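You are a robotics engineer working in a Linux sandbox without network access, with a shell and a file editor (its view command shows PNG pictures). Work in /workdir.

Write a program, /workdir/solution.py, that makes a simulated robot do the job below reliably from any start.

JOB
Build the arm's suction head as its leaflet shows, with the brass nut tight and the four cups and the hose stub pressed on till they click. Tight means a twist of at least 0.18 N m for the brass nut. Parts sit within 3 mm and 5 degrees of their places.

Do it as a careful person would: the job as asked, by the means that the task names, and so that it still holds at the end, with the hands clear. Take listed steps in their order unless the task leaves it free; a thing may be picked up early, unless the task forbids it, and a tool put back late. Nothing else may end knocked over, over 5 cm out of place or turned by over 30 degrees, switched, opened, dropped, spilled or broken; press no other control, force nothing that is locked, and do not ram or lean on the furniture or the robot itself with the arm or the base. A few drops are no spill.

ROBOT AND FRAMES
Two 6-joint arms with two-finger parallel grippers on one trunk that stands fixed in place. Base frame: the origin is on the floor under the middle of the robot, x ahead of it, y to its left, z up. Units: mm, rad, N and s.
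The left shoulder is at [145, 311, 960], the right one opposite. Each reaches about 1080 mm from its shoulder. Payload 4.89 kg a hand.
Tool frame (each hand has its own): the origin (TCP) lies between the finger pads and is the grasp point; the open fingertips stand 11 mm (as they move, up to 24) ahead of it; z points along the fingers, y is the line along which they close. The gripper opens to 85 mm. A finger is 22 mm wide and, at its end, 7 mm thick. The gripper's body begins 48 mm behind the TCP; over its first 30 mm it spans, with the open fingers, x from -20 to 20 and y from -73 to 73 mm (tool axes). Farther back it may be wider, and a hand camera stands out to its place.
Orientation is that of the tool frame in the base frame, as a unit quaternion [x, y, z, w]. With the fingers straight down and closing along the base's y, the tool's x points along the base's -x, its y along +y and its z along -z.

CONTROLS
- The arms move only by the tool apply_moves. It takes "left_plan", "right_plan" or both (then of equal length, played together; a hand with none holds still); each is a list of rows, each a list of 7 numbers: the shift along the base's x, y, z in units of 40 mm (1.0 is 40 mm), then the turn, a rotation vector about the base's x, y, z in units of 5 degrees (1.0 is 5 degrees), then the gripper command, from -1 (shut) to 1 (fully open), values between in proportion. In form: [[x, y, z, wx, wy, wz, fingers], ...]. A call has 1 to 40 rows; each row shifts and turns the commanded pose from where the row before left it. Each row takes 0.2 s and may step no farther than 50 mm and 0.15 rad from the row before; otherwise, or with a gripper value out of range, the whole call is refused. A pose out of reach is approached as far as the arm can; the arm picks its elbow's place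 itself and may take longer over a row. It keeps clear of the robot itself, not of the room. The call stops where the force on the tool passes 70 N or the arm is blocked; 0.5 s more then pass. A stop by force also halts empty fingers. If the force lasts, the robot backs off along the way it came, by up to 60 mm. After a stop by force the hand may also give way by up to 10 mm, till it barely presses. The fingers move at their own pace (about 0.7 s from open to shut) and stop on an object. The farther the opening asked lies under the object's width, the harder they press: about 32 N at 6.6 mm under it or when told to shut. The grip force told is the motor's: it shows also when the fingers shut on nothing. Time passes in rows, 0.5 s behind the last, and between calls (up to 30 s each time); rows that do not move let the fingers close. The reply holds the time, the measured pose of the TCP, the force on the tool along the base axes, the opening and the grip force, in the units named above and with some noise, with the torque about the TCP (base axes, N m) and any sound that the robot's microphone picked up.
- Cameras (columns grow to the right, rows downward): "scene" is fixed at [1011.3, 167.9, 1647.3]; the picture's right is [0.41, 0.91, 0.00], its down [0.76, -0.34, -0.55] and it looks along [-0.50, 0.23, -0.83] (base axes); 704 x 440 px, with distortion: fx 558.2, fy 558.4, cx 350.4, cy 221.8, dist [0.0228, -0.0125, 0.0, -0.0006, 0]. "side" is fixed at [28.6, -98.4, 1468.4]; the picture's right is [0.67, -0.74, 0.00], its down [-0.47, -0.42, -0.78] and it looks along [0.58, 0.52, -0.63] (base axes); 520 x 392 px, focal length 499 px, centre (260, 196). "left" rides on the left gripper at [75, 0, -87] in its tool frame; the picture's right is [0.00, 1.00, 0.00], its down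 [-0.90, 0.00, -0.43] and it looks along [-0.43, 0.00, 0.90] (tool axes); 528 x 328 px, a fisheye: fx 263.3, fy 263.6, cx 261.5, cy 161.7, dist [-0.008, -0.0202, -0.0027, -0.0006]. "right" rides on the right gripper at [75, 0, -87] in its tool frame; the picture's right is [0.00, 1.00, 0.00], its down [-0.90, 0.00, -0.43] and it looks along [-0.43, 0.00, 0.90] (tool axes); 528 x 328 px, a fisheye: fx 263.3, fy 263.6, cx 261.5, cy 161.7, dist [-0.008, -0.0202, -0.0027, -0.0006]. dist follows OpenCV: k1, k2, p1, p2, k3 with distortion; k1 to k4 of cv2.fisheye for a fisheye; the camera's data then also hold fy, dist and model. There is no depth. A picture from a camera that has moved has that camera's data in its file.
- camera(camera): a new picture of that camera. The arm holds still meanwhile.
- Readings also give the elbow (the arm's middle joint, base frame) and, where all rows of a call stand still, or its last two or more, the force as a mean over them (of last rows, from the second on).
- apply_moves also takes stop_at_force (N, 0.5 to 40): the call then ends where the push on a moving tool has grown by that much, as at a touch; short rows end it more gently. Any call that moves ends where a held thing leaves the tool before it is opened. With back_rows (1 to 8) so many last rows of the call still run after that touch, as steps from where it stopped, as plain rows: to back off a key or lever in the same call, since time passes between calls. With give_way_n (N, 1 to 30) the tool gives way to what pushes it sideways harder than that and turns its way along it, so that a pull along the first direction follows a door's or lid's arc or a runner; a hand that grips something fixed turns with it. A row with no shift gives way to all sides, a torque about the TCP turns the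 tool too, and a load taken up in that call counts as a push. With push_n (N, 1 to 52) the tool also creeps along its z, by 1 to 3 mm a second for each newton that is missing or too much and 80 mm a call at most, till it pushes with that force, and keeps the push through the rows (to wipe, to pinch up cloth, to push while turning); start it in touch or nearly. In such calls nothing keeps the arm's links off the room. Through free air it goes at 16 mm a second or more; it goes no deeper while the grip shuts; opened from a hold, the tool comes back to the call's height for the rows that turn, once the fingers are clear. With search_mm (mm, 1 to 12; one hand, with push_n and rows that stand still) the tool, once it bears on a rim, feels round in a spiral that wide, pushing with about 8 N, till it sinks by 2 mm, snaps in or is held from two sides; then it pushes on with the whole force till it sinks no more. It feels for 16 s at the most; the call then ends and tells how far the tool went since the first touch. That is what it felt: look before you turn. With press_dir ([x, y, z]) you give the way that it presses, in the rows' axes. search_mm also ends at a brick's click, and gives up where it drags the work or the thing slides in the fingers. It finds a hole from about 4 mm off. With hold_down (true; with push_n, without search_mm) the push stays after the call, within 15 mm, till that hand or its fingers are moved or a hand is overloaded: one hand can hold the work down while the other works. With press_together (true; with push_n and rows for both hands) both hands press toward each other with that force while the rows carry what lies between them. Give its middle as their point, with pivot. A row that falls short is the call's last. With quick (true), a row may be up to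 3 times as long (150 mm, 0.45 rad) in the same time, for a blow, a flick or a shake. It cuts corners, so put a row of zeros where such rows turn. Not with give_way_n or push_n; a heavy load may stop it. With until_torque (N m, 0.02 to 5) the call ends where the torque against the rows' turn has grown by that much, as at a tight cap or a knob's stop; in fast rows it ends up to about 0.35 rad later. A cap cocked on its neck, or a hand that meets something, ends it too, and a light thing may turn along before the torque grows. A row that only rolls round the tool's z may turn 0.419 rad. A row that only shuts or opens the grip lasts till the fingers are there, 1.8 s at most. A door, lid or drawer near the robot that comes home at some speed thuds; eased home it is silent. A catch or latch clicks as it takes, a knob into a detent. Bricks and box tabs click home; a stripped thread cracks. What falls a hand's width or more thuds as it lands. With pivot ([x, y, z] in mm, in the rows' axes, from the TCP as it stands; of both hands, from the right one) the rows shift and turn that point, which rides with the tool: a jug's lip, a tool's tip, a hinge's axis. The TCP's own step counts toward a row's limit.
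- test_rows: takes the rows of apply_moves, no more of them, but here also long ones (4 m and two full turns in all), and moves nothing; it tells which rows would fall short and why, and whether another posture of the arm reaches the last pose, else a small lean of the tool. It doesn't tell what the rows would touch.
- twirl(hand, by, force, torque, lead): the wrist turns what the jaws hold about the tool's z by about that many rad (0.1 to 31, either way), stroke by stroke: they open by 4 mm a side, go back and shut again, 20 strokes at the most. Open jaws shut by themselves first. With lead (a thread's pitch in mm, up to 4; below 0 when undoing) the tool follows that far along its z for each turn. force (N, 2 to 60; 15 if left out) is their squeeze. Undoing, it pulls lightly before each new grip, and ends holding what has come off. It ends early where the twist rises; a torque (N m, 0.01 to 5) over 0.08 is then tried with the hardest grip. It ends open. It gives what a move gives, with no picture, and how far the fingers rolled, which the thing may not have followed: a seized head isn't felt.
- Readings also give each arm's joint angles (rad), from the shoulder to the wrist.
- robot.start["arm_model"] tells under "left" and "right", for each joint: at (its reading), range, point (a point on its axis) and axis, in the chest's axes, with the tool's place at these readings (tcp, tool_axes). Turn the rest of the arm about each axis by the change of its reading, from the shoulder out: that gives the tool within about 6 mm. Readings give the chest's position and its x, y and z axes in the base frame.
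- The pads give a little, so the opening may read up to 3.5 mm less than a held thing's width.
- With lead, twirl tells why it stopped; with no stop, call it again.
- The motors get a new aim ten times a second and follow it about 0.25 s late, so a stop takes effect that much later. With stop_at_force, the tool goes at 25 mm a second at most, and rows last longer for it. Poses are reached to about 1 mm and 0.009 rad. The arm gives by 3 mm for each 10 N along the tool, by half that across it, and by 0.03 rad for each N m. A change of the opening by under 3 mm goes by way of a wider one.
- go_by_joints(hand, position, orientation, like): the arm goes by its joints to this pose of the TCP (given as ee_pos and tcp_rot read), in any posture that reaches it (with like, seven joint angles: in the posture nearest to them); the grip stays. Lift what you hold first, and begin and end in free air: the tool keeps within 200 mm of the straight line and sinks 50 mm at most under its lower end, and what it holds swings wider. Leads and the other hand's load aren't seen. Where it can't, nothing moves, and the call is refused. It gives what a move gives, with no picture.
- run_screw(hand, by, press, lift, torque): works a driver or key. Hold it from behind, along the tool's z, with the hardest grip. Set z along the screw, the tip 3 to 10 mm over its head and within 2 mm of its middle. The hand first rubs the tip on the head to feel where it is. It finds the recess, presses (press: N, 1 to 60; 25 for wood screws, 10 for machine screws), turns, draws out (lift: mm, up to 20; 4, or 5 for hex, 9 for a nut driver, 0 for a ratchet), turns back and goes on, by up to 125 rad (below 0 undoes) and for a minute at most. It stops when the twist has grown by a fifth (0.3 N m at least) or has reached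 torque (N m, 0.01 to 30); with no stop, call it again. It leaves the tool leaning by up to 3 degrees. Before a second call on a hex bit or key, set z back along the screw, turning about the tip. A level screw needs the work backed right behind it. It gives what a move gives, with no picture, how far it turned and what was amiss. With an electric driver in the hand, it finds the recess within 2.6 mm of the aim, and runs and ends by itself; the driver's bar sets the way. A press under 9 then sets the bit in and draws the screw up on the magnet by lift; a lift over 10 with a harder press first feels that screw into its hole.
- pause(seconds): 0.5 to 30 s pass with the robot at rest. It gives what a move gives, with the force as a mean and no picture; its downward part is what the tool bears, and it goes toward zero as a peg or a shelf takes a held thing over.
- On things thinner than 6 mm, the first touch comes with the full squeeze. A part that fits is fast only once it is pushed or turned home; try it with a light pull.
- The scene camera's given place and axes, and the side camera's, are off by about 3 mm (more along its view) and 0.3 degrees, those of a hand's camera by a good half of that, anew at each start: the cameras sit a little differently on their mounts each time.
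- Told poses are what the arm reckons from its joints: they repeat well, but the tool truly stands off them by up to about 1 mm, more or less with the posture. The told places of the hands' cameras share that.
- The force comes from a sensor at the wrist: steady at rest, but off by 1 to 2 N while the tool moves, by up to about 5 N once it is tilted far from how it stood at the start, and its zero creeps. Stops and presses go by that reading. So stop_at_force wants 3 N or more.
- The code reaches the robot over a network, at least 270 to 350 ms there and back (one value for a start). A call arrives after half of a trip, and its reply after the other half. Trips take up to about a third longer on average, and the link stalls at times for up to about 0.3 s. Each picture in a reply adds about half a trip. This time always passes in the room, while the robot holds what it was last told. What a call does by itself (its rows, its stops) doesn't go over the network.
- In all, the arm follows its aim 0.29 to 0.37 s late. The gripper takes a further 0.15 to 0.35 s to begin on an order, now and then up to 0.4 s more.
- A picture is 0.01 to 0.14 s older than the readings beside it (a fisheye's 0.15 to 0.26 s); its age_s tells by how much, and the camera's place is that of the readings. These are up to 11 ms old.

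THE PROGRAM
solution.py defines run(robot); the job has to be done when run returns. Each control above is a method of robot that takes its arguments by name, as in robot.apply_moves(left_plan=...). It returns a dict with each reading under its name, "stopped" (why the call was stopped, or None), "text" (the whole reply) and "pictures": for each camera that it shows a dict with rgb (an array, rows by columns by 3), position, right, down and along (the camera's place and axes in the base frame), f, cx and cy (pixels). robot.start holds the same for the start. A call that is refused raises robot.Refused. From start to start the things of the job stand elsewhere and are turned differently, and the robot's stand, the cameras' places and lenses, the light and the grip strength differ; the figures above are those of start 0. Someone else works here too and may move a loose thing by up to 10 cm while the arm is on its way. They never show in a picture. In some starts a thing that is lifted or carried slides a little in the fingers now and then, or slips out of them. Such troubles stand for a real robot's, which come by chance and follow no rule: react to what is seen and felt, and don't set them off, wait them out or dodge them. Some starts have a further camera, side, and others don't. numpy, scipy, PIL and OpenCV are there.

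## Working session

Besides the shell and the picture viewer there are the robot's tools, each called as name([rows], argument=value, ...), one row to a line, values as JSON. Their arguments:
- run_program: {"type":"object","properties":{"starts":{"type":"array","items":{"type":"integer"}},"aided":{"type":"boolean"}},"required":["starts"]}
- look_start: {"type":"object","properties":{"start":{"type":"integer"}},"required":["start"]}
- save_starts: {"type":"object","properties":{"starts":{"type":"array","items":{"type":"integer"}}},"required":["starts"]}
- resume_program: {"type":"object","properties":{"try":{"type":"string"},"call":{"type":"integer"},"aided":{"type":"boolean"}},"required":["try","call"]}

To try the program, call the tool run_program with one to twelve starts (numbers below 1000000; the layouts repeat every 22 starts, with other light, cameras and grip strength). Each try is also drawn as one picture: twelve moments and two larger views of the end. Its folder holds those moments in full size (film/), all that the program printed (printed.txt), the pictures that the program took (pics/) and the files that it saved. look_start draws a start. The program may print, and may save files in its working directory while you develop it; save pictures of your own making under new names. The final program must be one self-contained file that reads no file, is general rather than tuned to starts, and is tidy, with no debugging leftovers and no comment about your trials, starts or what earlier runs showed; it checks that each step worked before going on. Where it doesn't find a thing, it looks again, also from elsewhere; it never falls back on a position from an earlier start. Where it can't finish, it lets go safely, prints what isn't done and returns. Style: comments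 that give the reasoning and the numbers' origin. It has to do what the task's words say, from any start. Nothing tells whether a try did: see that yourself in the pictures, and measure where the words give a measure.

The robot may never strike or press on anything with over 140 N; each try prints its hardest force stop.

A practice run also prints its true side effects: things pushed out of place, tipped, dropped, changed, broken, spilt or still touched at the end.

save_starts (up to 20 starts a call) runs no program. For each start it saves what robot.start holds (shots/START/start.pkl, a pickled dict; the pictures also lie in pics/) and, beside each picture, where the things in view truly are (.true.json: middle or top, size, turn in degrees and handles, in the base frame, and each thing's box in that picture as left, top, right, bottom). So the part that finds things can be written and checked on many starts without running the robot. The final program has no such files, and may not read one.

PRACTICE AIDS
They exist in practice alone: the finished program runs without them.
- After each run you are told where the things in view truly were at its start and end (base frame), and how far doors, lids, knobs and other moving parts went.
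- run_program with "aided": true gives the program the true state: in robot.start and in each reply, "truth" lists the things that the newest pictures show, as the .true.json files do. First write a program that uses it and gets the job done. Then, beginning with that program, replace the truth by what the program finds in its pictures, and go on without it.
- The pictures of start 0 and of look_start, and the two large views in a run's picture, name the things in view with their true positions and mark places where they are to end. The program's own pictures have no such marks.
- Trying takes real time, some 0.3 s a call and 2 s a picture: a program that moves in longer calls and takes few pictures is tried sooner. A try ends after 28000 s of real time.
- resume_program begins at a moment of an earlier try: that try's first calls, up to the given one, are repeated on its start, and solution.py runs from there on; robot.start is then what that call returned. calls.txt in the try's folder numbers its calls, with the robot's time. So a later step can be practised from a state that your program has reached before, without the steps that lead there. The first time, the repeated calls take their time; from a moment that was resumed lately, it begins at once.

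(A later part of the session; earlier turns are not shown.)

```bash
cd /workdir; cat src/1_shapes.py
```

```text
from itertools import chain, count, product

import cv2
import numpy as np
from scipy.spatial.transform import Rotation

UP = np.array([0.0, 0.0, 1.0])
BENCH = 740.0
CELL = 2.0
TURNS = np.radians(np.arange(0, 360, 6))


class Trouble(Exception):
    """A step did not work out."""


def spin(vector):
    return Rotation.from_rotvec(vector).as_matrix()


def wrap(angle, period=2 * np.pi):
    return (angle + period / 2) % period - period / 2


def flat(angle):
    return np.array([np.cos(angle), np.sin(angle), 0.0])


class Pose:
    """A rigid placement: origin p and axes R (as columns)."""

    def __init__(self, p=(0, 0, 0), R=np.eye(3)):
        self.p, self.R = np.array(p, float), np.array(R, float)

    @staticmethod
    def upright(x, y, z=BENCH, yaw=0.0):
        return Pose((x, y, z), spin(yaw * UP))

    def __matmul__(self, other):
        return Pose(self.out(other.p), self.R @ other.R)

    def inverse(self):
        return Pose(-self.p @ self.R, self.R.T)

    def out(self, points):
        return np.asarray(points) @ self.R.T + self.p

    def into(self, points):
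        return (np.asarray(points) - self.p) @ self.R

    def shifted(self, shift):
        return Pose(self.p + shift, self.R)

    def nudged(self, step):
        """Shifted by step[:3] and turned about its own origin by step[3:], both in the outer axes."""
        return Pose(self.p + step[:3], spin(step[3:]) @ self.R)

    def near(self, other, distance, angle):
        return np.linalg.norm(self.p - other.p) < distance and np.sum(self.R * other.R) > 1 + 2 * np.cos(angle)

    @property
    def yaw(self):
        return np.arctan2(self.R[1, 0], self.R[0, 0])

    @property
    def tilt(self):
        return np.arccos(np.clip(self.R[2, 2], -1, 1))


def tube(radius, z0, z1, bore=0.0, at=(0, 0)):
    return np.array([*at, (z0 + z1) / 2]), np.array([radius, radius, (z1 - z0) / 2]), bore


def box(x0, x1, y0, y1, z0, z1):
    lo, hi = np.array([x0, y0, z0], float), np.array([x1, y1, z1], float)
    return (lo + hi) / 2, abs(hi - lo) / 2, None


def edge(points, sides, face, crease, tone):
    """Rows of: point, normal of the wall, face (+1 top, -1 bottom), crease, tone."""
    return np.column_stack([points, sides, np.tile([face, crease, tone], (len(points), 1))])


def rim(radius, z, face=1, crease=True, tone=0, at=(0, 0)):
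    """A circular edge; a negative radius makes it the mouth of a bore."""
    ring = np.array([flat(a) for a in np.linspace(0, 2 * np.pi, int(np.clip(4 * abs(radius), 14, 72)), endpoint=False)])
    return edge(np.array([*at, z]) + abs(radius) * ring, np.sign(radius) * ring, face, crease, tone)


def outline(x0, x1, y0, y1, z, face=1, crease=True, tone=0):
    """The four edges of a level rectangle."""
    corners = np.array([[x0, y0, z], [x1, y0, z], [x1, y1, z], [x0, y1, z]], float)
    rows = []
    for a, b in zip(corners, np.roll(corners, -1, axis=0)):
        length = np.linalg.norm(b - a)
        points = a + np.outer(np.arange(2, length - 1, 2.5), (b - a) / length)
        rows.append(edge(points, np.tile(np.cross(b - a, UP) / length, (len(points), 1)), face, crease, tone))
    return np.vstack(rows)


class Shape:
    """Solids, which tell what hides or touches what, and the edges that show in a picture."""

    def __init__(self, solids, edges=()):
        self.solids = solids
        self.edges = np.vstack([np.zeros((0, 9)), *edges])
        beside = self.edges[:, :3] + 0.5 * self.edges[:, 3:6] - 0.5 * np.outer(self.edges[:, 6], UP)
        self.edges = self.edges[self.distance(beside) > 0]
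        self.height = max(middle[2] + half[2] for middle, half, _ in solids)

    def distance(self, points):
        """About how far points (own frame) lie outside the shape; below zero inside."""
        nearest = np.full(points.shape[:-1], np.inf)
        for middle, half, bore in self.solids:
            d = abs(points - middle)
            if bore is None:
                across = np.maximum(d[..., 0] - half[0], d[..., 1] - half[1])
            else:
                radius = np.hypot(d[..., 0], d[..., 1])
                across = np.maximum(radius - half[0], bore - radius) if bore else radius - half[0]
            nearest = np.minimum(nearest, np.maximum(across, d[..., 2] - half[2]))
        return nearest

    def lowest(self, pose):
        """The height of the shape's lowest point."""
        up = abs(pose.R[2])
        return min(pose.out(middle)[2] - (up @ half if bore is None else up[2] * half[2] + np.hypot(*up[:2]) * half[0])
                   for middle, half, bore in self.solids)


class Part(Shape):
    def __init__(self, name, solids, edges, paint, width, tips, aside=0.0, play=8.0, mouth=94.0, seat=0.0, fold=0,
                 falls=(), flanks=()):
        super().__init__(solids, edges)
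        self.name, self.paint, self.width, self.tips, self.aside = name, paint, width, tips, aside
        self.play, self.mouth, self.seat, self.fold, self.flanks = play, mouth, seat, fold, flanks
        self.middle = self.height / 2 * UP
        grid = np.mgrid[-75:76:3, -75:76:3, self.height:0:-4].reshape(3, -1).T
        self.skin = grid[abs(self.distance(grid) + 1) <= 2]
        self.radius = np.hypot(*self.skin[:, :2].T).max()
        self.tipping = np.arctan2(solids[0][1][1], self.height / 2)
        self.rests = [Rest(self, 0, width), *[Rest(self, *fall) for fall in falls]]
        self.upright = self.rests[0]


class Rest:
    """A way for a part to lie on the bench: tipped about its y by so many degrees, its middle over the origin.
    A tipped part is gripped across this width, at this height up its axis."""

    def __init__(self, part, tilt, width, hold=15.0):
        self.part, self.tilt, self.width, self.hold = part, np.radians(tilt), width, hold
        self.lying = 0 < tilt < 180
        R = spin([0, self.tilt, 0]) @ spin((tilt > 0 and part.fold == 4) * np.pi / 4 * UP)
        self.pose = Pose(-R @ part.middle, R)
        self.pose = self.pose.shifted(-part.lowest(self.pose) * UP)
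        self.height = self.pose.out(part.skin)[:, 2].max()
        fold = 1 if self.lying else part.fold
        self.turns = TURNS[:len(TURNS) // fold] if fold in (1, 4) else [0.0]
        patch = np.stack(np.mgrid[-40:41, -40:41, 0:1], -1)[:, :, 0] * CELL
        outside = np.min([part.distance(self.pose.into(patch + z * UP)) for z in np.arange(2, self.height, 2)], axis=0)
        self.around, self.slices = abs(outside - 6) < 2, []
        levels, names = np.array(list(part.paint)), np.array(list(part.paint.values()))
        for z in self.height * np.array([0.55, 0.85]) if self.lying else self.pose.out(np.outer(levels, UP))[:, 2]:
            points = self.pose.into(patch + z * UP)
            inside, colour = part.distance(points) < -0.5, names[abs(points[..., 2:] - levels).argmin(axis=2)]
            self.slices += [(z, name, inside & (colour == name)) for name in set(colour[inside])]


class Stack:
    """Parts that move as one. members are (part, pose in the stack's frame)."""
    flanks = ()

    def __init__(self, pose):
        self.pose, self.members, self.edges = pose, [], np.zeros((0, 9))

    def add(self, part, pose):
        pose = self.pose.inverse() @ pose
        self.members.append((part, pose))
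        if part is not SEAL:
            rows = part.edges
            self.edges = np.vstack([self.edges, np.hstack([pose.out(rows[:, :3]), rows[:, 3:6] @ pose.R.T, rows[:, 6:]])])

    def parts(self):
        return [(part, self.pose @ pose) for part, pose in self.members]

    def distance(self, points):
        return np.min([part.distance(pose.into(points)) for part, pose in self.members], axis=0)


SPIGOT = (58.0, 0.0)
PINS = [43.0 * flat(k * np.pi / 2)[:2] for k in range(4)]
BOLTS = [37.0 * flat((k + 0.5) * np.pi / 2)[:2] for k in range(4)]

BODY = Part('head body',
            [tube(45, 0, 9.5), box(40, 72, -14, 14, 0, 9.5), tube(28, 0, 30, 22), tube(24.5, 0, 37, 22),
             tube(3.9, 0, 94), tube(6, 0, 20, at=SPIGOT)],
            [rim(44.9, 9.1, crease=False, tone=-1), rim(44.8, 0.8, -1, False, -1),
             outline(40, 72, -14, 14, 9.1, 1, False, -1),
             rim(6, 19.6, tone=1, at=SPIGOT), *[rim(3.25, 11.7, tone=1, at=bolt) for bolt in BOLTS]],
            {5: 'black', 25: 'black'}, width=8, tips=45, fold=1)
STUB = Part('hose stub', [tube(13, 0, 16.5, 6.2), tube(10, 0, 49, 7)],
            [rim(10.05, 49.2), rim(-7.05, 49.2, tone=1), rim(10.1, 16.9, -1, False, 1), rim(12.8, 0, -1, False, -1)],
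            {6: 'black', 42: 'grey'}, width=20, tips=27, mouth=20, seat=10,
            falls=[(95, 20, 33), (180, 26, 7)], flanks=[(10, 24, 48), (13, 1, 13)])
IMPELLER = Part('impeller', [tube(21, 0, 14, 4.2), tube(8, 0, 28, 4.2)],
                [rim(7.95, 28), rim(-4.1, 28.2, tone=1), rim(21, 0, -1, False)],
                {5: 'yellow', 22: 'yellow'}, width=16, tips=17, play=4, seat=10,
                falls=[(90, 42), (131, 42, 8), (180, 42, 8)])
SEAL = Part('seal ring', [tube(29.2, 0, 8, 25)],
            [rim(29.15, 7.7), rim(-25, 7.2), rim(29.2, 0, -1, False)],
            {4: 'orange'}, width=4.2, tips=2.5, aside=26.9, mouth=37, seat=30)
FILTER = Part('pleated filter', [tube(20, 0, 24, 4.2)],
              [rim(19.85, 24.1), rim(-4.2, 23.6, tone=1), rim(19.8, 0.3, -1, False, -1)],
              {5: 'grey', 22: 'grey'}, width=40, tips=8, seat=38,
              falls=[(90, 40)], flanks=[(19.8, 1, 23)])
COVER = Part('filter cover', [tube(28, 0, 28, 4.2)],
             [rim(27.9, 27.9), rim(-4.1, 28, tone=1), rim(27.85, 0, -1, False)],
             {5: 'grey', 26: 'grey'}, width=56, tips=8, seat=38,
             falls=[(90, 56), (180, 56)], flanks=[(27.9, 1, 27)])
CROSS = Part('nozzle cross',
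             [box(-53, 53, -9, 9, 0, 8), box(-9, 9, -53, 53, 0, 8), tube(17, 0, 8, 4.2), tube(12, 0, 19.6, 4.2),
              *[tube(3, 0, 17, at=pin) for pin in PINS]],
             [rim(11.9, 19.6), rim(-4.1, 19.6, tone=1), rim(17, 8),
              outline(-53, 53, -9, 9, 8), outline(-9, 9, -53, 53, 8)],
             {5: 'grey'}, width=24, tips=10, seat=66, fold=4, falls=[(180, 46, 8)])
LIGHT = Part('light ring', [tube(25, 0, 10.6, 12.3)],
             [rim(24.85, 10.6), rim(-12.3, 10.6), rim(24.9, 0.3, -1, False)],
             {5: 'blue'}, width=50, tips=2, mouth=86, seat=74, fold=12,
             falls=[(90, 50), (180, 50, 5)], flanks=[(24.9, 1, 10)])
NUT = Part('brass nut', [tube(14, 0, 14, 4.2)],
           [rim(14.05, 14.1), rim(-4.2, 14.1, tone=1), rim(13.85, 0, -1, False)],
           {5: 'yellow', 13: 'yellow'}, width=28, tips=6, seat=86,
           falls=[(90, 28)], flanks=[(14, 1, 13)])
CUP = Part('suction cup', [tube(9.4, 0, 26, 2.8), tube(11, 26, 29, 9)],
           [rim(11, 28.9), rim(-2.8, 25, tone=1), rim(9.35, 0, -1, False, -1)],
           {5: 'teal', 22: 'teal'}, width=19, tips=9, mouth=83, seat=74,
           falls=[(88, 19), (180, 19, 10)], flanks=[(9.4, 1, 22)])

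PALM = [box(-20, 20, -73, 73, -78, -48), tube(42, -240, -78)]
CAMERA_CASE = box(40, 100, -26, 26, -130, -70)


def tip_reach(opening):
    """How far the fingertips stand ahead of the TCP: felt on the bench at these openings."""
    return np.interp(opening, [0, 20, 28, 40, 50, 59, 70, 85], [24.2, 24.3, 23.9, 22.8, 21.1, 19.3, 16.6, 11])


def hand_shape(opening, *more):
    """The gripper in the tool frame, with more solids if given."""
    y, tip = opening / 2, tip_reach(opening)
    solids = [*PALM, *more]
    for side in (-1, 1):
        solids += [box(-11, 11, side * y, side * (y + 7.5), tip - 22, tip),
                   box(-14, 14, side * y, side * (y + 16), tip - 40, tip - 22),
                   box(-20, 20, side * y, side * min(y + 42, 73), -48, tip - 40)]
    return Shape(solids)
```

```bash
cd /workdir; cat src/2_fit.py
```

```text
# ---------------------------------------------------------------- seeing

class View:
    """A picture and the camera that took it. mount is the error of the camera's told pose."""

    def __init__(self, picture, mount=np.zeros(6)):
        self.lens = picture
        self.rgb = picture['rgb'].astype(np.float32)
        u, _, vt = np.linalg.svd(np.column_stack([picture[k] for k in ('right', 'down', 'along')]))
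        self.told = Pose(picture['position'], u @ vt)
        self.mount = mount
        self.hidden_by = []

    def camera(self, mount=None):
        return self.told @ Pose().nudged(self.mount if mount is None else mount)

    def project(self, points, mount=None):
        lens = self.lens
        x, y, z = np.moveaxis(self.camera(mount).into(points), -1, 0)
        k = np.append(lens.get('dist', []), np.zeros(5))
        if lens.get('model') == 'fisheye':
            r = np.hypot(x, y) + 1e-9
            t = np.minimum(np.arctan2(r, z), 1.4)
            scale = t * np.polyval([k[3], k[2], k[1], k[0], 1], t * t) / r
            x, y = x * scale, y * scale
        else:
            x, y = x / np.maximum(z, 1), y / np.maximum(z, 1)
            r2 = np.minimum(x * x + y * y, 1.5)
            scale = np.polyval([k[4], k[1], k[0], 1], r2)
            x, y = (x * scale + 2 * k[2] * x * y + k[3] * (r2 + 2 * x * x),
                    y * scale + 2 * k[3] * x * y + k[2] * (r2 + 2 * y * y))
        return np.stack([lens['f'] * x + lens['cx'], lens.get('fy', lens['f']) * y + lens['cy']], -1)

    def in_frame(self, pixels, margin=3):
        size = np.array(self.rgb.shape[1::-1])
        return np.all((pixels > margin) & (pixels < size - 1 - margin), axis=-1)

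    def sees(self, points, shapes, margin):
        """Which points have a free line of sight past shapes, a list of (shape, pose)."""
        sight = self.camera().p - points
        sight /= np.linalg.norm(sight, axis=1, keepdims=True)
        steps = np.r_[1:20:1.5, 20:110:3]
        marched = points[:, None] + steps[None, :, None] * sight[:, None]
        free = np.ones(len(points), bool)
        for shape, pose in shapes:
            free &= np.all(shape.distance(pose.into(marched)) > np.minimum(margin, 0.1 * steps - 0.3), axis=1)
        return free


def visible_edges(view, shape, pose, others):
    """The edge rows that should show in this view. A part on its side also shows the flanks of its round walls."""
    rows, eye = shape.edges, pose.into(view.camera().p)
    sight = eye - rows[:, :3]
    sight /= np.linalg.norm(sight, axis=1, keepdims=True)
    wall, face = np.sum(sight * rows[:, 3:6], axis=1), sight[:, 2] * rows[:, 6]
    rows = rows[np.where(face > 0, (rows[:, 7] > 0) | (wall < 0), wall > 0.15)]
    for radius, z0, z1 in shape.flanks if abs(pose.R[2, 2]) < 0.5 else ():
        for sense in (-1, 1):
            side = flat(np.arctan2(eye[1], eye[0]) + sense * np.arccos(min(radius / np.hypot(*eye[:2]), 1)))
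            points = radius * side + np.outer(np.arange(z0, z1, 1.5), UP)
            rows = np.vstack([rows, edge(points, np.tile(side, (len(points), 1)), 0, True, 0)])
    rows = rows[view.in_frame(view.project(pose.out(rows[:, :3])))]
    points = pose.out(rows[:, :3])
    return rows[view.sees(points, [(shape, pose)], 0.3) & view.sees(points, others + view.hidden_by, 1.2)]


class Trace:
    """How strong an edge the picture has at each offset across each expected edge point."""
    STEP = 0.25

    def __init__(self, view, rows, pose, reach):
        self.view, self.points = view, rows[:, :3]
        self.pixels = view.project(pose.out(self.points))
        tangents = np.where(rows[:, 6:7], np.cross(UP, rows[:, 3:6]), UP)
        along = view.project(pose.out(self.points + 0.1 * tangents)) - self.pixels
        along /= np.linalg.norm(along, axis=1, keepdims=True)
        self.normals = along[:, ::-1] * [1, -1]
        outward = view.project(pose.out(self.points + 0.1 * rows[:, 3:6])) - self.pixels
        self.normals *= np.sign(np.sum(outward * self.normals, axis=1))[:, None]
        offsets = np.arange(-reach - 3, reach + 3.01, self.STEP)
        line = self.pixels[:, None] + offsets[None, :, None] * self.normals[:, None]
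        profile = 0
        for aside in (-1, 0, 1):
            at = (line + aside * along[:, None]).astype(np.float32)
            profile = profile + cv2.remap(view.rgb, at[..., 0], at[..., 1], cv2.INTER_CUBIC,
                                          borderMode=cv2.BORDER_REPLICATE) / 3
        drop = profile[:, :-8] - profile[:, 8:]
        self.offsets = offsets[4:-4]
        self.strength = np.linalg.norm(drop, axis=2) * (drop.sum(axis=2) * rows[:, 8:9] >= 0)

    def support(self, shifts):
        """Summed edge evidence if the whole outline lay shifted by so many pixels."""
        index = np.rint((self.normals @ shifts.T - self.offsets[0]) / self.STEP).astype(int)
        found = np.take_along_axis(self.strength, np.clip(index, 0, len(self.offsets) - 1), axis=1)
        return np.sum(found / (found + 25), axis=0)

    def peaks(self, reach):
        """Sub-pixel place of the strongest edge near each point, and whether there is one."""
        s = self.strength
        crest = (s >= np.roll(s, 1, axis=1)) & (s >= np.roll(s, -1, axis=1)) & (abs(self.offsets) <= reach)
        weighted = np.sqrt(s) * crest * np.exp(-0.5 * (self.offsets / reach) ** 2)
        best = np.argmax(weighted, axis=1)
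        top = s[np.arange(len(s)), best] * (weighted.max(axis=1) > 0)
        near = abs(self.offsets - self.offsets[best][:, None]) <= 1.5
        weights = np.clip(s - 0.65 * top[:, None], 0, None) * near + 1e-9 * near
        offsets = weights @ self.offsets / weights.sum(axis=1)
        return self.pixels + offsets[:, None] * self.normals, top > 9


STANDING = np.array([30, 30, 1e-3, 1e-6, 1e-6, 0.3])
ROUGH = np.array([30, 30, 4, 1e-6, 1e-6, 0.3])
MOUNT_SPREAD = np.array([1.5, 1.5, 2.5, 0.003, 0.003, 0.003])


class Fit:
    """Fits a shape's edges to pictures. spread tells how far the guess may be off (x, y, z, turns)."""

    def __init__(self, views, shape, guess, spread=STANDING, others=(), reach=4.0, axes=np.eye(3), calibrate=False):
        others, mount = list(others), views[0].mount
        origin = np.append(np.zeros(6), mount if calibrate else [])
        spread = np.append(spread, MOUNT_SPREAD if calibrate else [])
        state = origin.copy()
        self.pose, self.mount, self.share, self.count = guess, mount, 0.0, 0
        edges = [(view, visible_edges(view, shape, guess, others)) for view in views]
        edges = [(view, rows) for view, rows in edges if len(rows)]
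        if sum(len(rows) for _, rows in edges) < 12:
            return
        spans = axes.T[:2] * np.reshape(reach, (-1, 1))
        starts = [guess.shifted(self.slide(view, rows, guess, spans)) for view, rows in edges]
        state[:3] = (starts[0].p - guess.p) @ axes

        def placed(s):
            return guess.nudged(np.append(axes @ s[:3], axes @ s[3:6]))

        for band in (3.0, 2.0, 1.5, 1.2):
            if band == 2.0:
                edges = [(view, visible_edges(view, shape, self.pose, others)) for view, _ in edges]
                edges = [(view, rows) for view, rows in edges if len(rows)]
                if not edges:
                    return
            traces = [Trace(view, rows, start, band) for (view, rows), start in zip(edges, starts)]
            peaks = [trace.peaks(band) for trace in traces]
            found = np.concatenate([ok for _, ok in peaks])

            def misses(s):
                pose, m = placed(s), s[6:] if calibrate else None
                return np.concatenate([np.sum((t.view.project(pose.out(t.points), m) - at) * t.normals, axis=1)
                                       for t, (at, _) in zip(traces, peaks)])

            small = np.tile([1e-3] * 3 + [1e-5] * 3, 2)
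            miss = misses(state)
            slope = np.column_stack([(misses(state + h * e) - miss) / h for h, e in zip(small, np.eye(len(state)))])
            step = np.zeros(len(state))
            for _ in range(5):
                # Neighbouring edge points err alike, so each counts as good to about 1 px only.
                weights = found / (1 + ((miss + slope @ step) / (0.3 * band)) ** 2)
                normal = (slope.T * weights) @ slope + np.diag(spread ** -2.0)
                step = -np.linalg.solve(normal, slope.T @ (weights * miss) + state / spread ** 2)
            state += step
            self.pose = placed(state)
            starts = [self.pose] * len(views)
            if calibrate:
                self.mount = state[6:].copy()
                for view in views:
                    view.mount = self.mount
        self.count = len(found)
        self.share = np.mean(found & (abs(miss + slope @ step) < 0.7))

    @property
    def good(self):
        return bool(self.share > 0.5 and self.count >= 20)

    @property
    def weight(self):
        return self.share * np.sqrt(self.count)

    @staticmethod
    def slide(view, rows, guess, spans):
        """The shift, within these two vectors either way, at which the outline finds the most edge."""
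        middle = guess.out(rows[:, :3].mean(axis=0))
        pixels = 100 * (view.project(middle + spans / 100) - view.project(middle))
        lengths = np.linalg.norm(pixels, axis=1)
        shares = np.stack(np.meshgrid(*[np.linspace(-1, 1, 2 * int(n / 0.7) + 3) for n in lengths]), -1).reshape(-1, 2)
        support = Trace(view, rows, guess, np.ceil(np.hypot(*lengths))).support(shares @ pixels)
        return shares[np.argmax(support * (1 - 0.05 * np.sum(shares ** 2, axis=1)))] @ spans
```

```bash
cd /workdir; cat src/3_find.py src/4_arm.py
```

```text
def ramp(values, nothing, full):
    return np.clip((values - nothing) / (full - nothing), 0, 1)


def level_grid(middle, reach):
    ticks = np.arange(-reach, reach, CELL)
    return np.stack(np.meshgrid(middle[0] + ticks, middle[1] + ticks, indexing='ij'), -1)


def colours(view):
    """For each colour of the kit, and for the bench's wood, how well each pixel matches it (0 to 1)."""
    logs = np.log(cv2.GaussianBlur(view.rgb, (0, 0), 0.6) + 4)
    tones = np.dstack([logs.mean(axis=2), logs[..., 0] - logs[..., 1], logs[..., 2] - logs[..., 1]])
    counts, reds, blues = np.histogram2d(*tones[tones[..., 0] > 4][:, 1:].T, 50, [(-0.1, 0.4), (-0.55, -0.05)])
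    counts = cv2.GaussianBlur(counts, (0, 0), 1.5)
    i, j = np.nonzero((counts >= cv2.dilate(counts, np.ones((5, 5)))) & (counts >= 0.2 * counts.max()))
    wood = min(np.column_stack([reds[i], blues[j]]) + 0.005, key=lambda tint: tint @ [0.8, 1])
    bare = np.float32(np.all(abs(tones[..., 1:] - wood) < 0.05, axis=2) & (tones[..., 0] > 3.8))[..., None]
    local = cv2.blur(np.dstack([tones * bare, bare]), (81, 81)) + 0.02 * np.array([4.7, *wood, 1])
    light, red, blue = np.moveaxis(tones - local[..., :3] / local[..., 3:], 2, 0)
    lit = ramp(light, -1.3, -0.9)
    return {'bench': lit * ramp(abs(red), 0.1, 0.06) * ramp(blue, 0.11, 0.07) * ramp(blue, -0.22, -0.14),
            'black': 1 - lit,
            'grey': lit * ramp(blue, 0.05, 0.12) * ramp(blue, 0.42, 0.32) * ramp(red, -0.35, -0.22) * ramp(red, 0.04, -0.02),
            'teal': ramp(red, -0.3, -0.6),
            'blue': ramp(blue, 0.3, 0.5) * ramp(red, -0.7, -0.5),
            'yellow': ramp(blue, -0.15, -0.35) * ramp(red, 0.36, 0.26),
            'orange': lit * ramp(red, 0.1, 0.28)}


def silhouettes(view, shapes):
    """The pixels that these parts cover, and a few more all round."""
    mask = np.zeros(view.rgb.shape[:2], np.uint8)
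    for part, pose in shapes:
        cv2.fillConvexPoly(mask, cv2.convexHull(np.int32(view.project(pose.out(part.skin)))), 1)
    return cv2.dilate(mask, np.ones((9, 9))) > 0


class Snapshot:
    """How a held part looks in the hand's camera. As that rides with the fingers, it stays so unless the part slides,
    which shows as a shift up or down the picture."""

    def __init__(self, view, part, pose):
        mask = cv2.erode(np.uint8(silhouettes(view, [(part, pose)])), np.ones((5, 5)))
        for middle, half, _ in view.hand.solids[len(PALM):]:
            corners = view.tool.out(middle + (half + 0.8) * list(product((-1, 1), repeat=3)))
            cv2.fillConvexPoly(mask, cv2.convexHull(np.int32(view.project(corners))), 0)
        self.mask = mask > 0
        self.then = self.creases(view)[self.mask]

    @staticmethod
    def creases(view):
        """How sharply the picture changes from row to row, faint and strong edges counting much alike."""
        change = np.linalg.norm(cv2.Sobel(np.log(cv2.GaussianBlur(view.rgb, (0, 0), 0.7) + 8), -1, 0, 1), axis=2)
        return change / (change + 0.5)

    def matches(self, view):
        now = self.creases(view)
        likeness = {rows: np.corrcoef(self.then, np.roll(now, rows, axis=0)[self.mask])[0, 1] for rows in range(-20, 21)}
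        best = max(likeness, key=likeness.get)
        note('snapshot', best, likeness[best])
        return abs(best) <= 1 and likeness[best] > 0.22


class Survey:
    """A picture's colours, laid out on level planes over a square of the bench."""

    def __init__(self, view, middle, reach, ignore=()):
        self.view, self.grid, self.lookups = view, level_grid(middle, reach), {}
        covered = silhouettes(view, ignore)
        self.colours = {name: np.where(covered, name == 'bench', match) for name, match in colours(view).items()}

    def plane(self, image, height):
        if height not in self.lookups:
            points = np.dstack([self.grid, np.full(self.grid.shape[:2], BENCH + height)])
            self.lookups[height] = np.float32(self.view.project(points))
        return cv2.remap(np.float32(image), self.lookups[height], None, cv2.INTER_LINEAR)

    def candidates(self, rest, number, within=True):
        """What looks like a part resting in this way on the bench, as (score, pose), the best first."""
        def mean_over(plane, mask, yaw):
            turned = cv2.warpAffine(np.float32(mask), cv2.getRotationMatrix2D((40, 40), np.degrees(yaw), 1), mask.shape)
            return cv2.filter2D(plane, -1, turned / turned.sum(), borderType=cv2.BORDER_CONSTANT).clip(0)

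        around = np.maximum(*[self.plane(self.colours['bench'], height) for height in (0, rest.height)])
        slices = [(self.plane(self.colours[colour], height), mask) for height, colour, mask in rest.slices]
        best, yaws = np.zeros((2, *self.grid.shape[:2]))
        for yaw in rest.turns:
            score = mean_over(around, rest.around, yaw)
            for plane, mask in slices:
                score *= mean_over(plane, mask, yaw) ** (1 / len(slices))
            yaws[score > best] = yaw
            best = np.maximum(best, score)
        found, best = [], best * within
        for _ in range(number):
            at = np.unravel_index(best.argmax(), best.shape)
            found.append((best[at], Pose.upright(*self.grid[at], yaw=yaws[at]) @ rest.pose))
            best[np.linalg.norm(self.grid - self.grid[at], axis=2) < rest.part.radius + 12] = 0
        return found


def turned(pose, turns, about=np.zeros(3)):
    """The pose turned by each of these angles round the vertical through a point of its own."""
    return [Pose(pose.out(about)) @ Pose.upright(0, 0, 0, turn) @ Pose(-pose.R @ about, pose.R) for turn in turns]


def locate(view, shape, guesses, others, reach):
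    """Fits a resting shape from the best of some guesses. Its height is left free, as a camera that sits a little
    off along its view sees everything too large or too small; it is then slid along the line of sight to where
    it rests."""
    fit = max((Fit([view], shape, guess, ROUGH, others, reach) for guess in guesses), key=lambda f: f.weight)
    fit = Fit([view], shape, fit.pose, ROUGH, others, reach=2)
    sight = fit.pose.out(shape.edges[:, :3].mean(axis=0)) - view.camera().p
    fit.pose = fit.pose.shifted(sight * (guesses[0].p[2] - fit.pose.p[2]) / sight[2])
    return fit


def with_lamps(view, pose):
    """The light ring's pose, turned so that its x points at one of the twelve white lamps."""
    angles = np.linspace(0, 2 * np.pi, 144, endpoint=False)
    pixels = np.float32(view.project(pose.p + [19 * flat(a) + LIGHT.height * UP for a in angles]))
    red = cv2.remap(view.rgb[..., 0], pixels[None], None, cv2.INTER_LINEAR)[0]
    return Pose.upright(*pose.p, np.angle(red @ np.exp(12j * angles)) / 12)


class Thing:
    """A loose part. brought says that the robot has set it down within easy reach."""

    def __init__(self, rest, pose, brought=False):
        self.rest, self.part, self.pose, self.brought = rest, rest.part, pose, brought

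    @property
    def place(self):
        return np.append(self.pose.out(self.part.middle)[:2], BENCH)

    @property
    def yaw(self):
        return (self.pose @ self.rest.pose.inverse()).yaw


class Bench:
    """What is known of the bench: where it is bare, where the loose parts are, and the head so far."""
    MIDDLE, REACH = (620, 100), 700

    def __init__(self):
        self.loose, self.mistaken, self.stacks, self.fallen = [], [], [], set()
        self.grid = level_grid(self.MIDDLE, self.REACH)
        self.bare, self.pale = np.zeros((2, *self.grid.shape[:2]), np.float32)
        self.safe, self.likely = self.bare > 0, self.bare >= 0

    def head(self):
        return [member for stack in self.stacks for member in stack.parts()]

    def standing(self, but=None):
        return [(thing.part, thing.pose) for thing in self.loose if thing is not but] + self.head()

    def survey(self, view, wanted):
        """Finds the wanted parts in a picture of the whole bench: the surest first, one to a place."""
        survey = Survey(view, self.MIDDLE, self.REACH, self.head())
        found = [(score, Thing(rest, pose)) for part in set(wanted)
                 for rest in (part.rests if part in self.fallen else [part.upright])
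                 for score, pose in survey.candidates(rest, 8, self.likely)]
        wanted, things = list(wanted), []
        for score, thing in sorted(found, key=lambda f: -f[0]):
            part = thing.part
            taken = [other.place for other in things] + [p for other, p in self.mistaken if other is part]
            if part in wanted and score > 0.35 and all(np.linalg.norm(thing.place - p) > 35 for p in taken):
                wanted.remove(part)
                things.append(Thing(part.upright, Pose.upright(*thing.place, thing.yaw)))
        return things

    def map(self, view):
        """Adds a picture to the map of bare wood; what is not bare in any picture counts as clutter."""
        survey = Survey(view, self.MIDDLE, self.REACH, self.standing())
        self.bare = np.maximum(self.bare, cv2.blur(survey.plane(survey.colours['bench'], 0), (3, 3)))
        self.pale = np.maximum(self.pale, cv2.blur(survey.plane(survey.colours['grey'], 0), (25, 25)))
        _, labels, stats, _ = cv2.connectedComponentsWithStats(
            cv2.morphologyEx(np.uint8(self.bare > 0.5), cv2.MORPH_OPEN, np.ones((5, 5))))
        top = np.uint8(labels == 1 + stats[1:, cv2.CC_STAT_AREA].argmax())
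        self.margin = CELL * cv2.distanceTransform(top, cv2.DIST_L2, 5)
        depth = CELL * cv2.distanceTransform(1 - top, cv2.DIST_L2, 5)
        heights = np.minimum(2.5 * depth, np.where(self.pale > 0.25, 265, 30))
        points = np.dstack([self.grid, BENCH + heights])[::4, ::4]
        self.clutter = points[(depth[::4, ::4] > 2) & (depth[::4, ::4] < 200)]

    def obstacles(self, near, but=None):
        points = np.vstack([self.clutter, *[pose.out(part.skin) for part, pose in self.standing(but)]])
        return points[np.hypot(*(points - near)[:, :2].T) < 450]

    def free_spots(self, part, near, limits):
        """Bare spots for a part, the best first: roomy, near a place, and within limits, a list of (arm, farthest)."""
        grid, room = self.grid[::4, ::4], self.margin[::4, ::4]
        for other, pose in self.standing():
            room = np.minimum(room, np.linalg.norm(grid - pose.p[:2], axis=2) - other.radius - 40 * (other is BODY))
        rating = np.minimum(room - part.radius, 45) - 0.06 * np.linalg.norm(grid - near[:2], axis=2)
        rating[(room < min(part.radius + 8, 62)) | ~self.safe[::4, ::4]] = -np.inf
        for arm, farthest in limits:
            distance = np.linalg.norm(grid - arm.shoulder[:2], axis=2)
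            rating[(distance > farthest) | (distance < 380)] = -np.inf
        spots = []
        while len(spots) < 10 and rating.max() > -np.inf:
            spots.append(np.append(grid[np.unravel_index(rating.argmax(), rating.shape)], BENCH))
            rating[np.linalg.norm(grid - spots[-1][:2], axis=2) < 60] = -np.inf
        return spots

    def mark_safe(self):
        """Walls in shade can look like wood, so things are set down only within the patch that the kit lay on."""
        cells = [(thing.pose.p[:2] - self.grid[0, 0])[::-1] / CELL for thing in self.loose if thing.part is not STUB]
        patch = cv2.fillConvexPoly(np.uint8(self.safe), cv2.convexHull(np.int32(cells)), 1)
        outside = CELL * cv2.distanceTransform(1 - patch, cv2.DIST_L2, 5)
        self.safe, self.likely = outside < 14, (outside < 300) * np.where(self.margin > 0, 1, 0.7)

    def shun(self, spot):
        self.safe &= np.linalg.norm(self.grid - spot[:2], axis=2) > 50

    def sightings(self, view, survey, rests, thing):
        """The ways in which a picture may show a thing, as (fit, thing), in groups by place, the likeliest first."""
        part, guess = thing.part, thing.place
        known = [other.place for other in self.loose if other is not thing]
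        found = [(score, Thing(rest, pose)) for rest in rests for score, pose in survey.candidates(rest, 4) if score > 0.3]
        found.sort(key=lambda f: np.linalg.norm(f[1].place - guess) / 300 - f[0]
                   + any(np.linalg.norm(f[1].place - p) < 20 for p in known))
        while found:
            place, fits = found[0][1].place, []
            others = [(other, pose) for other, pose in self.standing(thing) if np.linalg.norm(pose.p - place) > 30]
            for score, seen in [f for f in found if np.linalg.norm(f[1].place - place) < 20]:
                found.remove((score, seen))
                turns = np.radians([0, -12, 12, 168, 180, 192]) if seen.rest.lying else seen.rest.turns
                fit = locate(view, part, turned(seen.pose, turns, part.middle), others, 18 if part is BODY else 6)
                note('seen', part.name, round(np.degrees(seen.rest.tilt)), score, fit)
                fits += [(fit, Thing(seen.rest, fit.pose))] * fit.good
            yield fits

    def recognise(self, view, thing):
        """Measures a loose part in a close picture; it may have been moved by a hand's width, or have fallen over."""
        part, survey = thing.part, Survey(view, thing.place, 170, self.head())
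        for rests in ([part.upright], part.rests)[part in self.fallen:]:
            for fits in filter(None, self.sightings(view, survey, rests, thing)):
                _, seen = max(fits, key=lambda f: f[0].weight)
                thing.rest, thing.pose = seen.rest, with_lamps(view, seen.pose) if seen.rest is LIGHT.upright else seen.pose
                self.loose = [t for t in self.loose if t is thing or np.linalg.norm(t.place - thing.place) > 18]
                return True
        return False

    def fit_on(self, part, pose):
        """Notes a part as fitted. The cross can turn on the body, so it begins a stack of its own."""
        if part in (BODY, CROSS):
            self.stacks.append(Stack(Pose.upright(*pose.p[:2], BENCH, pose.yaw)))
        self.stacks[-1].add(part, pose)

    def move_head(self, top):
        motion = top @ self.stacks[-1].pose.inverse()
        for stack in self.stacks:
            stack.pose = motion @ stack.pose

    def follow_head(self, view, held=()):
        """Measures the head, by its upper stack, where it was last seen."""
        top = self.stacks[-1]
        fit = Fit([view], top, top.pose, others=held, reach=4)
        note('head', fit)
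        if fit.good:
            self.move_head(fit.pose)
        return fit.good

    def find_head(self, view, held=()):
        """Measures the head when it may have been shifted or turned, and each stack's own turn."""
        base, top = self.stacks[0], self.stacks[-1]
        for guess in [top.pose] + [pose for _, pose in Survey(view, top.pose.p, 170).candidates(BODY.upright, 3)]:
            fit = locate(view, top, turned(guess, TURNS), held, 22)
            note('find head', guess.p, fit)
            if not fit.good:
                continue
            self.move_head(fit.pose)
            if base is not top:
                fit = locate(view, base, turned(base.pose, TURNS), [*top.parts(), *held], 2)
                note('base', fit)
                base.pose = Pose.upright(*top.pose.p, fit.pose.yaw) if fit.good else base.pose
            return fit.good
        return False


# ---------------------------------------------------------------- moving

DOWN = np.diag([1.0, -1.0, -1.0])
CAMERA = Pose((75, 0, -87.8), spin([0, -0.4456, 0]) @ spin([0, 0, np.pi / 2]))
STILL = np.zeros(6)


def tool(p, yaw, lean=0.0):
    """Fingers down with the camera on the side of yaw, then leant so that the camera comes on top."""
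    return Pose(p, spin(yaw * UP) @ spin([0, -lean, 0]) @ DOWN)


def lean_of(pose):
    return np.arcsin(pose.R[2, 0])


def rows_along(poses):
    return [[*(b.p - a.p) / 40, *Rotation.from_matrix(b.R @ a.R.T).as_rotvec(degrees=True) / 5]
            for a, b in zip(poses, poses[1:])]


class Arm:
    UPPER_AND_FORE, ASIDE, AHEAD, HAND = 817.0, 134.0, 100.0, 242.0
    LAST_JOINT = 2.95

    def __init__(self, robot, name):
        self.robot, self.name = robot, name
        self.side = 1 if name == 'left' else -1
        self.shoulder = np.add(robot.start['chest position'], robot.start['arm_model'][name]['point'][0])
        self.offset, self.mount = np.zeros(3), np.zeros(6)
        self.asked, self.sunk, self.clicked, self.beyond = 85.0, 0.0, False, []
        self.read(robot.start)

    def read(self, reply):
        self.reply = reply
        self.told = Pose(reply[f'{self.name}_ee_pos'], Rotation.from_quat(reply[f'{self.name}_tcp_rot']).as_matrix())
        self.opening = reply[f'{self.name}_width']
        self.force = np.array(reply[f'{self.name}_contact_force'])
        self.squeeze = reply[f'{self.name}_finger_force']
        self.twist = reply[f'{self.name}_ft_torque'][2]
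        self.last_joint = self.side * reply[f'{self.name}_joint angles'][-1]
        self.clicked |= 'snap' in reply['text']

    @property
    def pose(self):
        return self.told.shifted(self.offset)

    def distance(self, p):
        return np.hypot(*(p - self.shoulder)[:2])

    def posture(self, pose):
        """For a tool pose: the bearing of the arm's plane, the last joint's angle, the length of arm
        to spare, and the middles of the wrist's three housings."""
        wrist = pose.out([0, 0, -self.HAND]) - self.shoulder
        heading = np.arctan2(wrist[1], wrist[0]) + self.side * np.arcsin(min(self.ASIDE / np.hypot(*wrist[:2]), 1))
        across = flat(heading + np.pi / 2)
        ahead = np.cross(pose.R[:, 2], across)
        ahead /= np.linalg.norm(ahead)
        corner = wrist - self.AHEAD * ahead
        return (heading, np.arctan2(-ahead @ pose.R[:, 1], -ahead @ pose.R[:, 0]),
                self.UPPER_AND_FORE - np.hypot(corner @ flat(heading), corner[2]),
                self.shoulder + [wrist, corner, corner + self.side * self.ASIDE * across])

    def easy_yaw(self, p):
        """The tool's yaw over a place with the last joint in the middle of its range."""
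        return self.posture(tool(p, 0))[0] + np.pi

    def within_reach(self, pose):
        """The pose, drawn in towards the shoulder as far as it has to be."""
        while (slack := self.posture(pose)[2]) < 8:
            pose = pose.shifted((9 - slack) * (self.shoulder - pose.p) * [1, 1, 0] / self.distance(pose.p))
        return pose

    def path(self, start, goals, step):
        """Poses a row apart along straight ways, kept in reach, turning in the sense that spares the last joint."""
        poses = [start]
        for goal in map(self.within_reach, goals):
            start = poses[-1]
            turn = sum(self.posture(goal)[:2]) - sum(self.posture(start)[:2])
            turn += wrap(goal.yaw - start.yaw - turn)
            tip = Rotation.from_matrix(start.R.T @ spin(-turn * UP) @ goal.R).as_rotvec()
            least = max(np.linalg.norm(goal.p - start.p) / step, np.hypot(turn, np.linalg.norm(tip)) / 0.14)
            for rows in count(max(int(np.ceil(least - 0.02)), 1)):
                leg = [self.within_reach(Pose(start.p + t * (goal.p - start.p), spin(t * turn * UP) @ start.R @ spin(t * tip)))
                       for t in np.linspace(0, 1, rows + 1)[1:]]
                if all(np.linalg.norm(b.p - a.p) < 49 for a, b in zip([start] + leg, leg)):
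                    break
            poses += leg
        return poses

    def play(self, rows, **options):
        """Runs up to 40 rows and returns why they were stopped, if they were."""
        plan = [[*map(float, row), self.asked / 42.5 - 1] for row in rows]
        self.read(self.robot.apply_moves(**{f'{self.name}_plan': plan}, **options))
        if self.reply['stopped']:
            self.sunk = 0.0
        elif 'push_n' in options:
            self.sunk = 0.385 * options['push_n']
        return self.reply['stopped']

    def way(self, goals, step):
        start, self.sunk = self.pose.shifted(self.sunk * self.pose.R[:, 2]), 0.0
        return self.path(start, goals, step)

    def go(self, *goals, step=45.0, settle=0):
        """Through free air; settle adds rows of rest, so that a picture taken next is sharp and true."""
        poses = self.way(goals, step)
        poses += poses[-1:] * settle
        for first in range(0, len(poses) - 1, 40):
            leg = poses[first:first + 41]
            stopped = self.play(rows_along(leg))
            if stopped:
                raise Trouble(f'the {self.name} arm was {stopped}')
            if not self.pose.near(leg[-1], 10, 0.1):
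                self.beyond.append(poses[-1])
                raise Trouble(f'the {self.name} arm falls short')

    def feel(self, shift, force=6.0):
        """Moves slowly until the tool meets something, and tells whether it did."""
        step = max(8.0, np.linalg.norm(shift) / 30)
        return bool(self.play(rows_along(self.way([self.pose.shifted(shift)], step)), stop_at_force=force))

    def push(self, force, **options):
        return self.play([STILL] * 3, push_n=force, **options)

    def rolling(self, by, pace=0.41):
        """Rows that turn the tool about its own z, clockwise from above."""
        rows = max(int(np.ceil(abs(by) / pace)), 1)
        return [[0, 0, 0, *self.told.R[:, 2] * np.degrees(by / rows) / 5]] * rows

    def grip(self, opening):
        self.asked = float(np.clip(opening, 0, 85))
        self.play([STILL] * 2)

    def look(self):
        view = View(self.robot.camera(camera=self.name)['pictures'][self.name], self.mount)
        view.tool, view.hand = view.told @ CAMERA.inverse(), hand_shape(self.opening)
        view.hidden_by = [(view.hand, view.tool)]
        self.offset = view.tool.p - self.told.p
        return view
```

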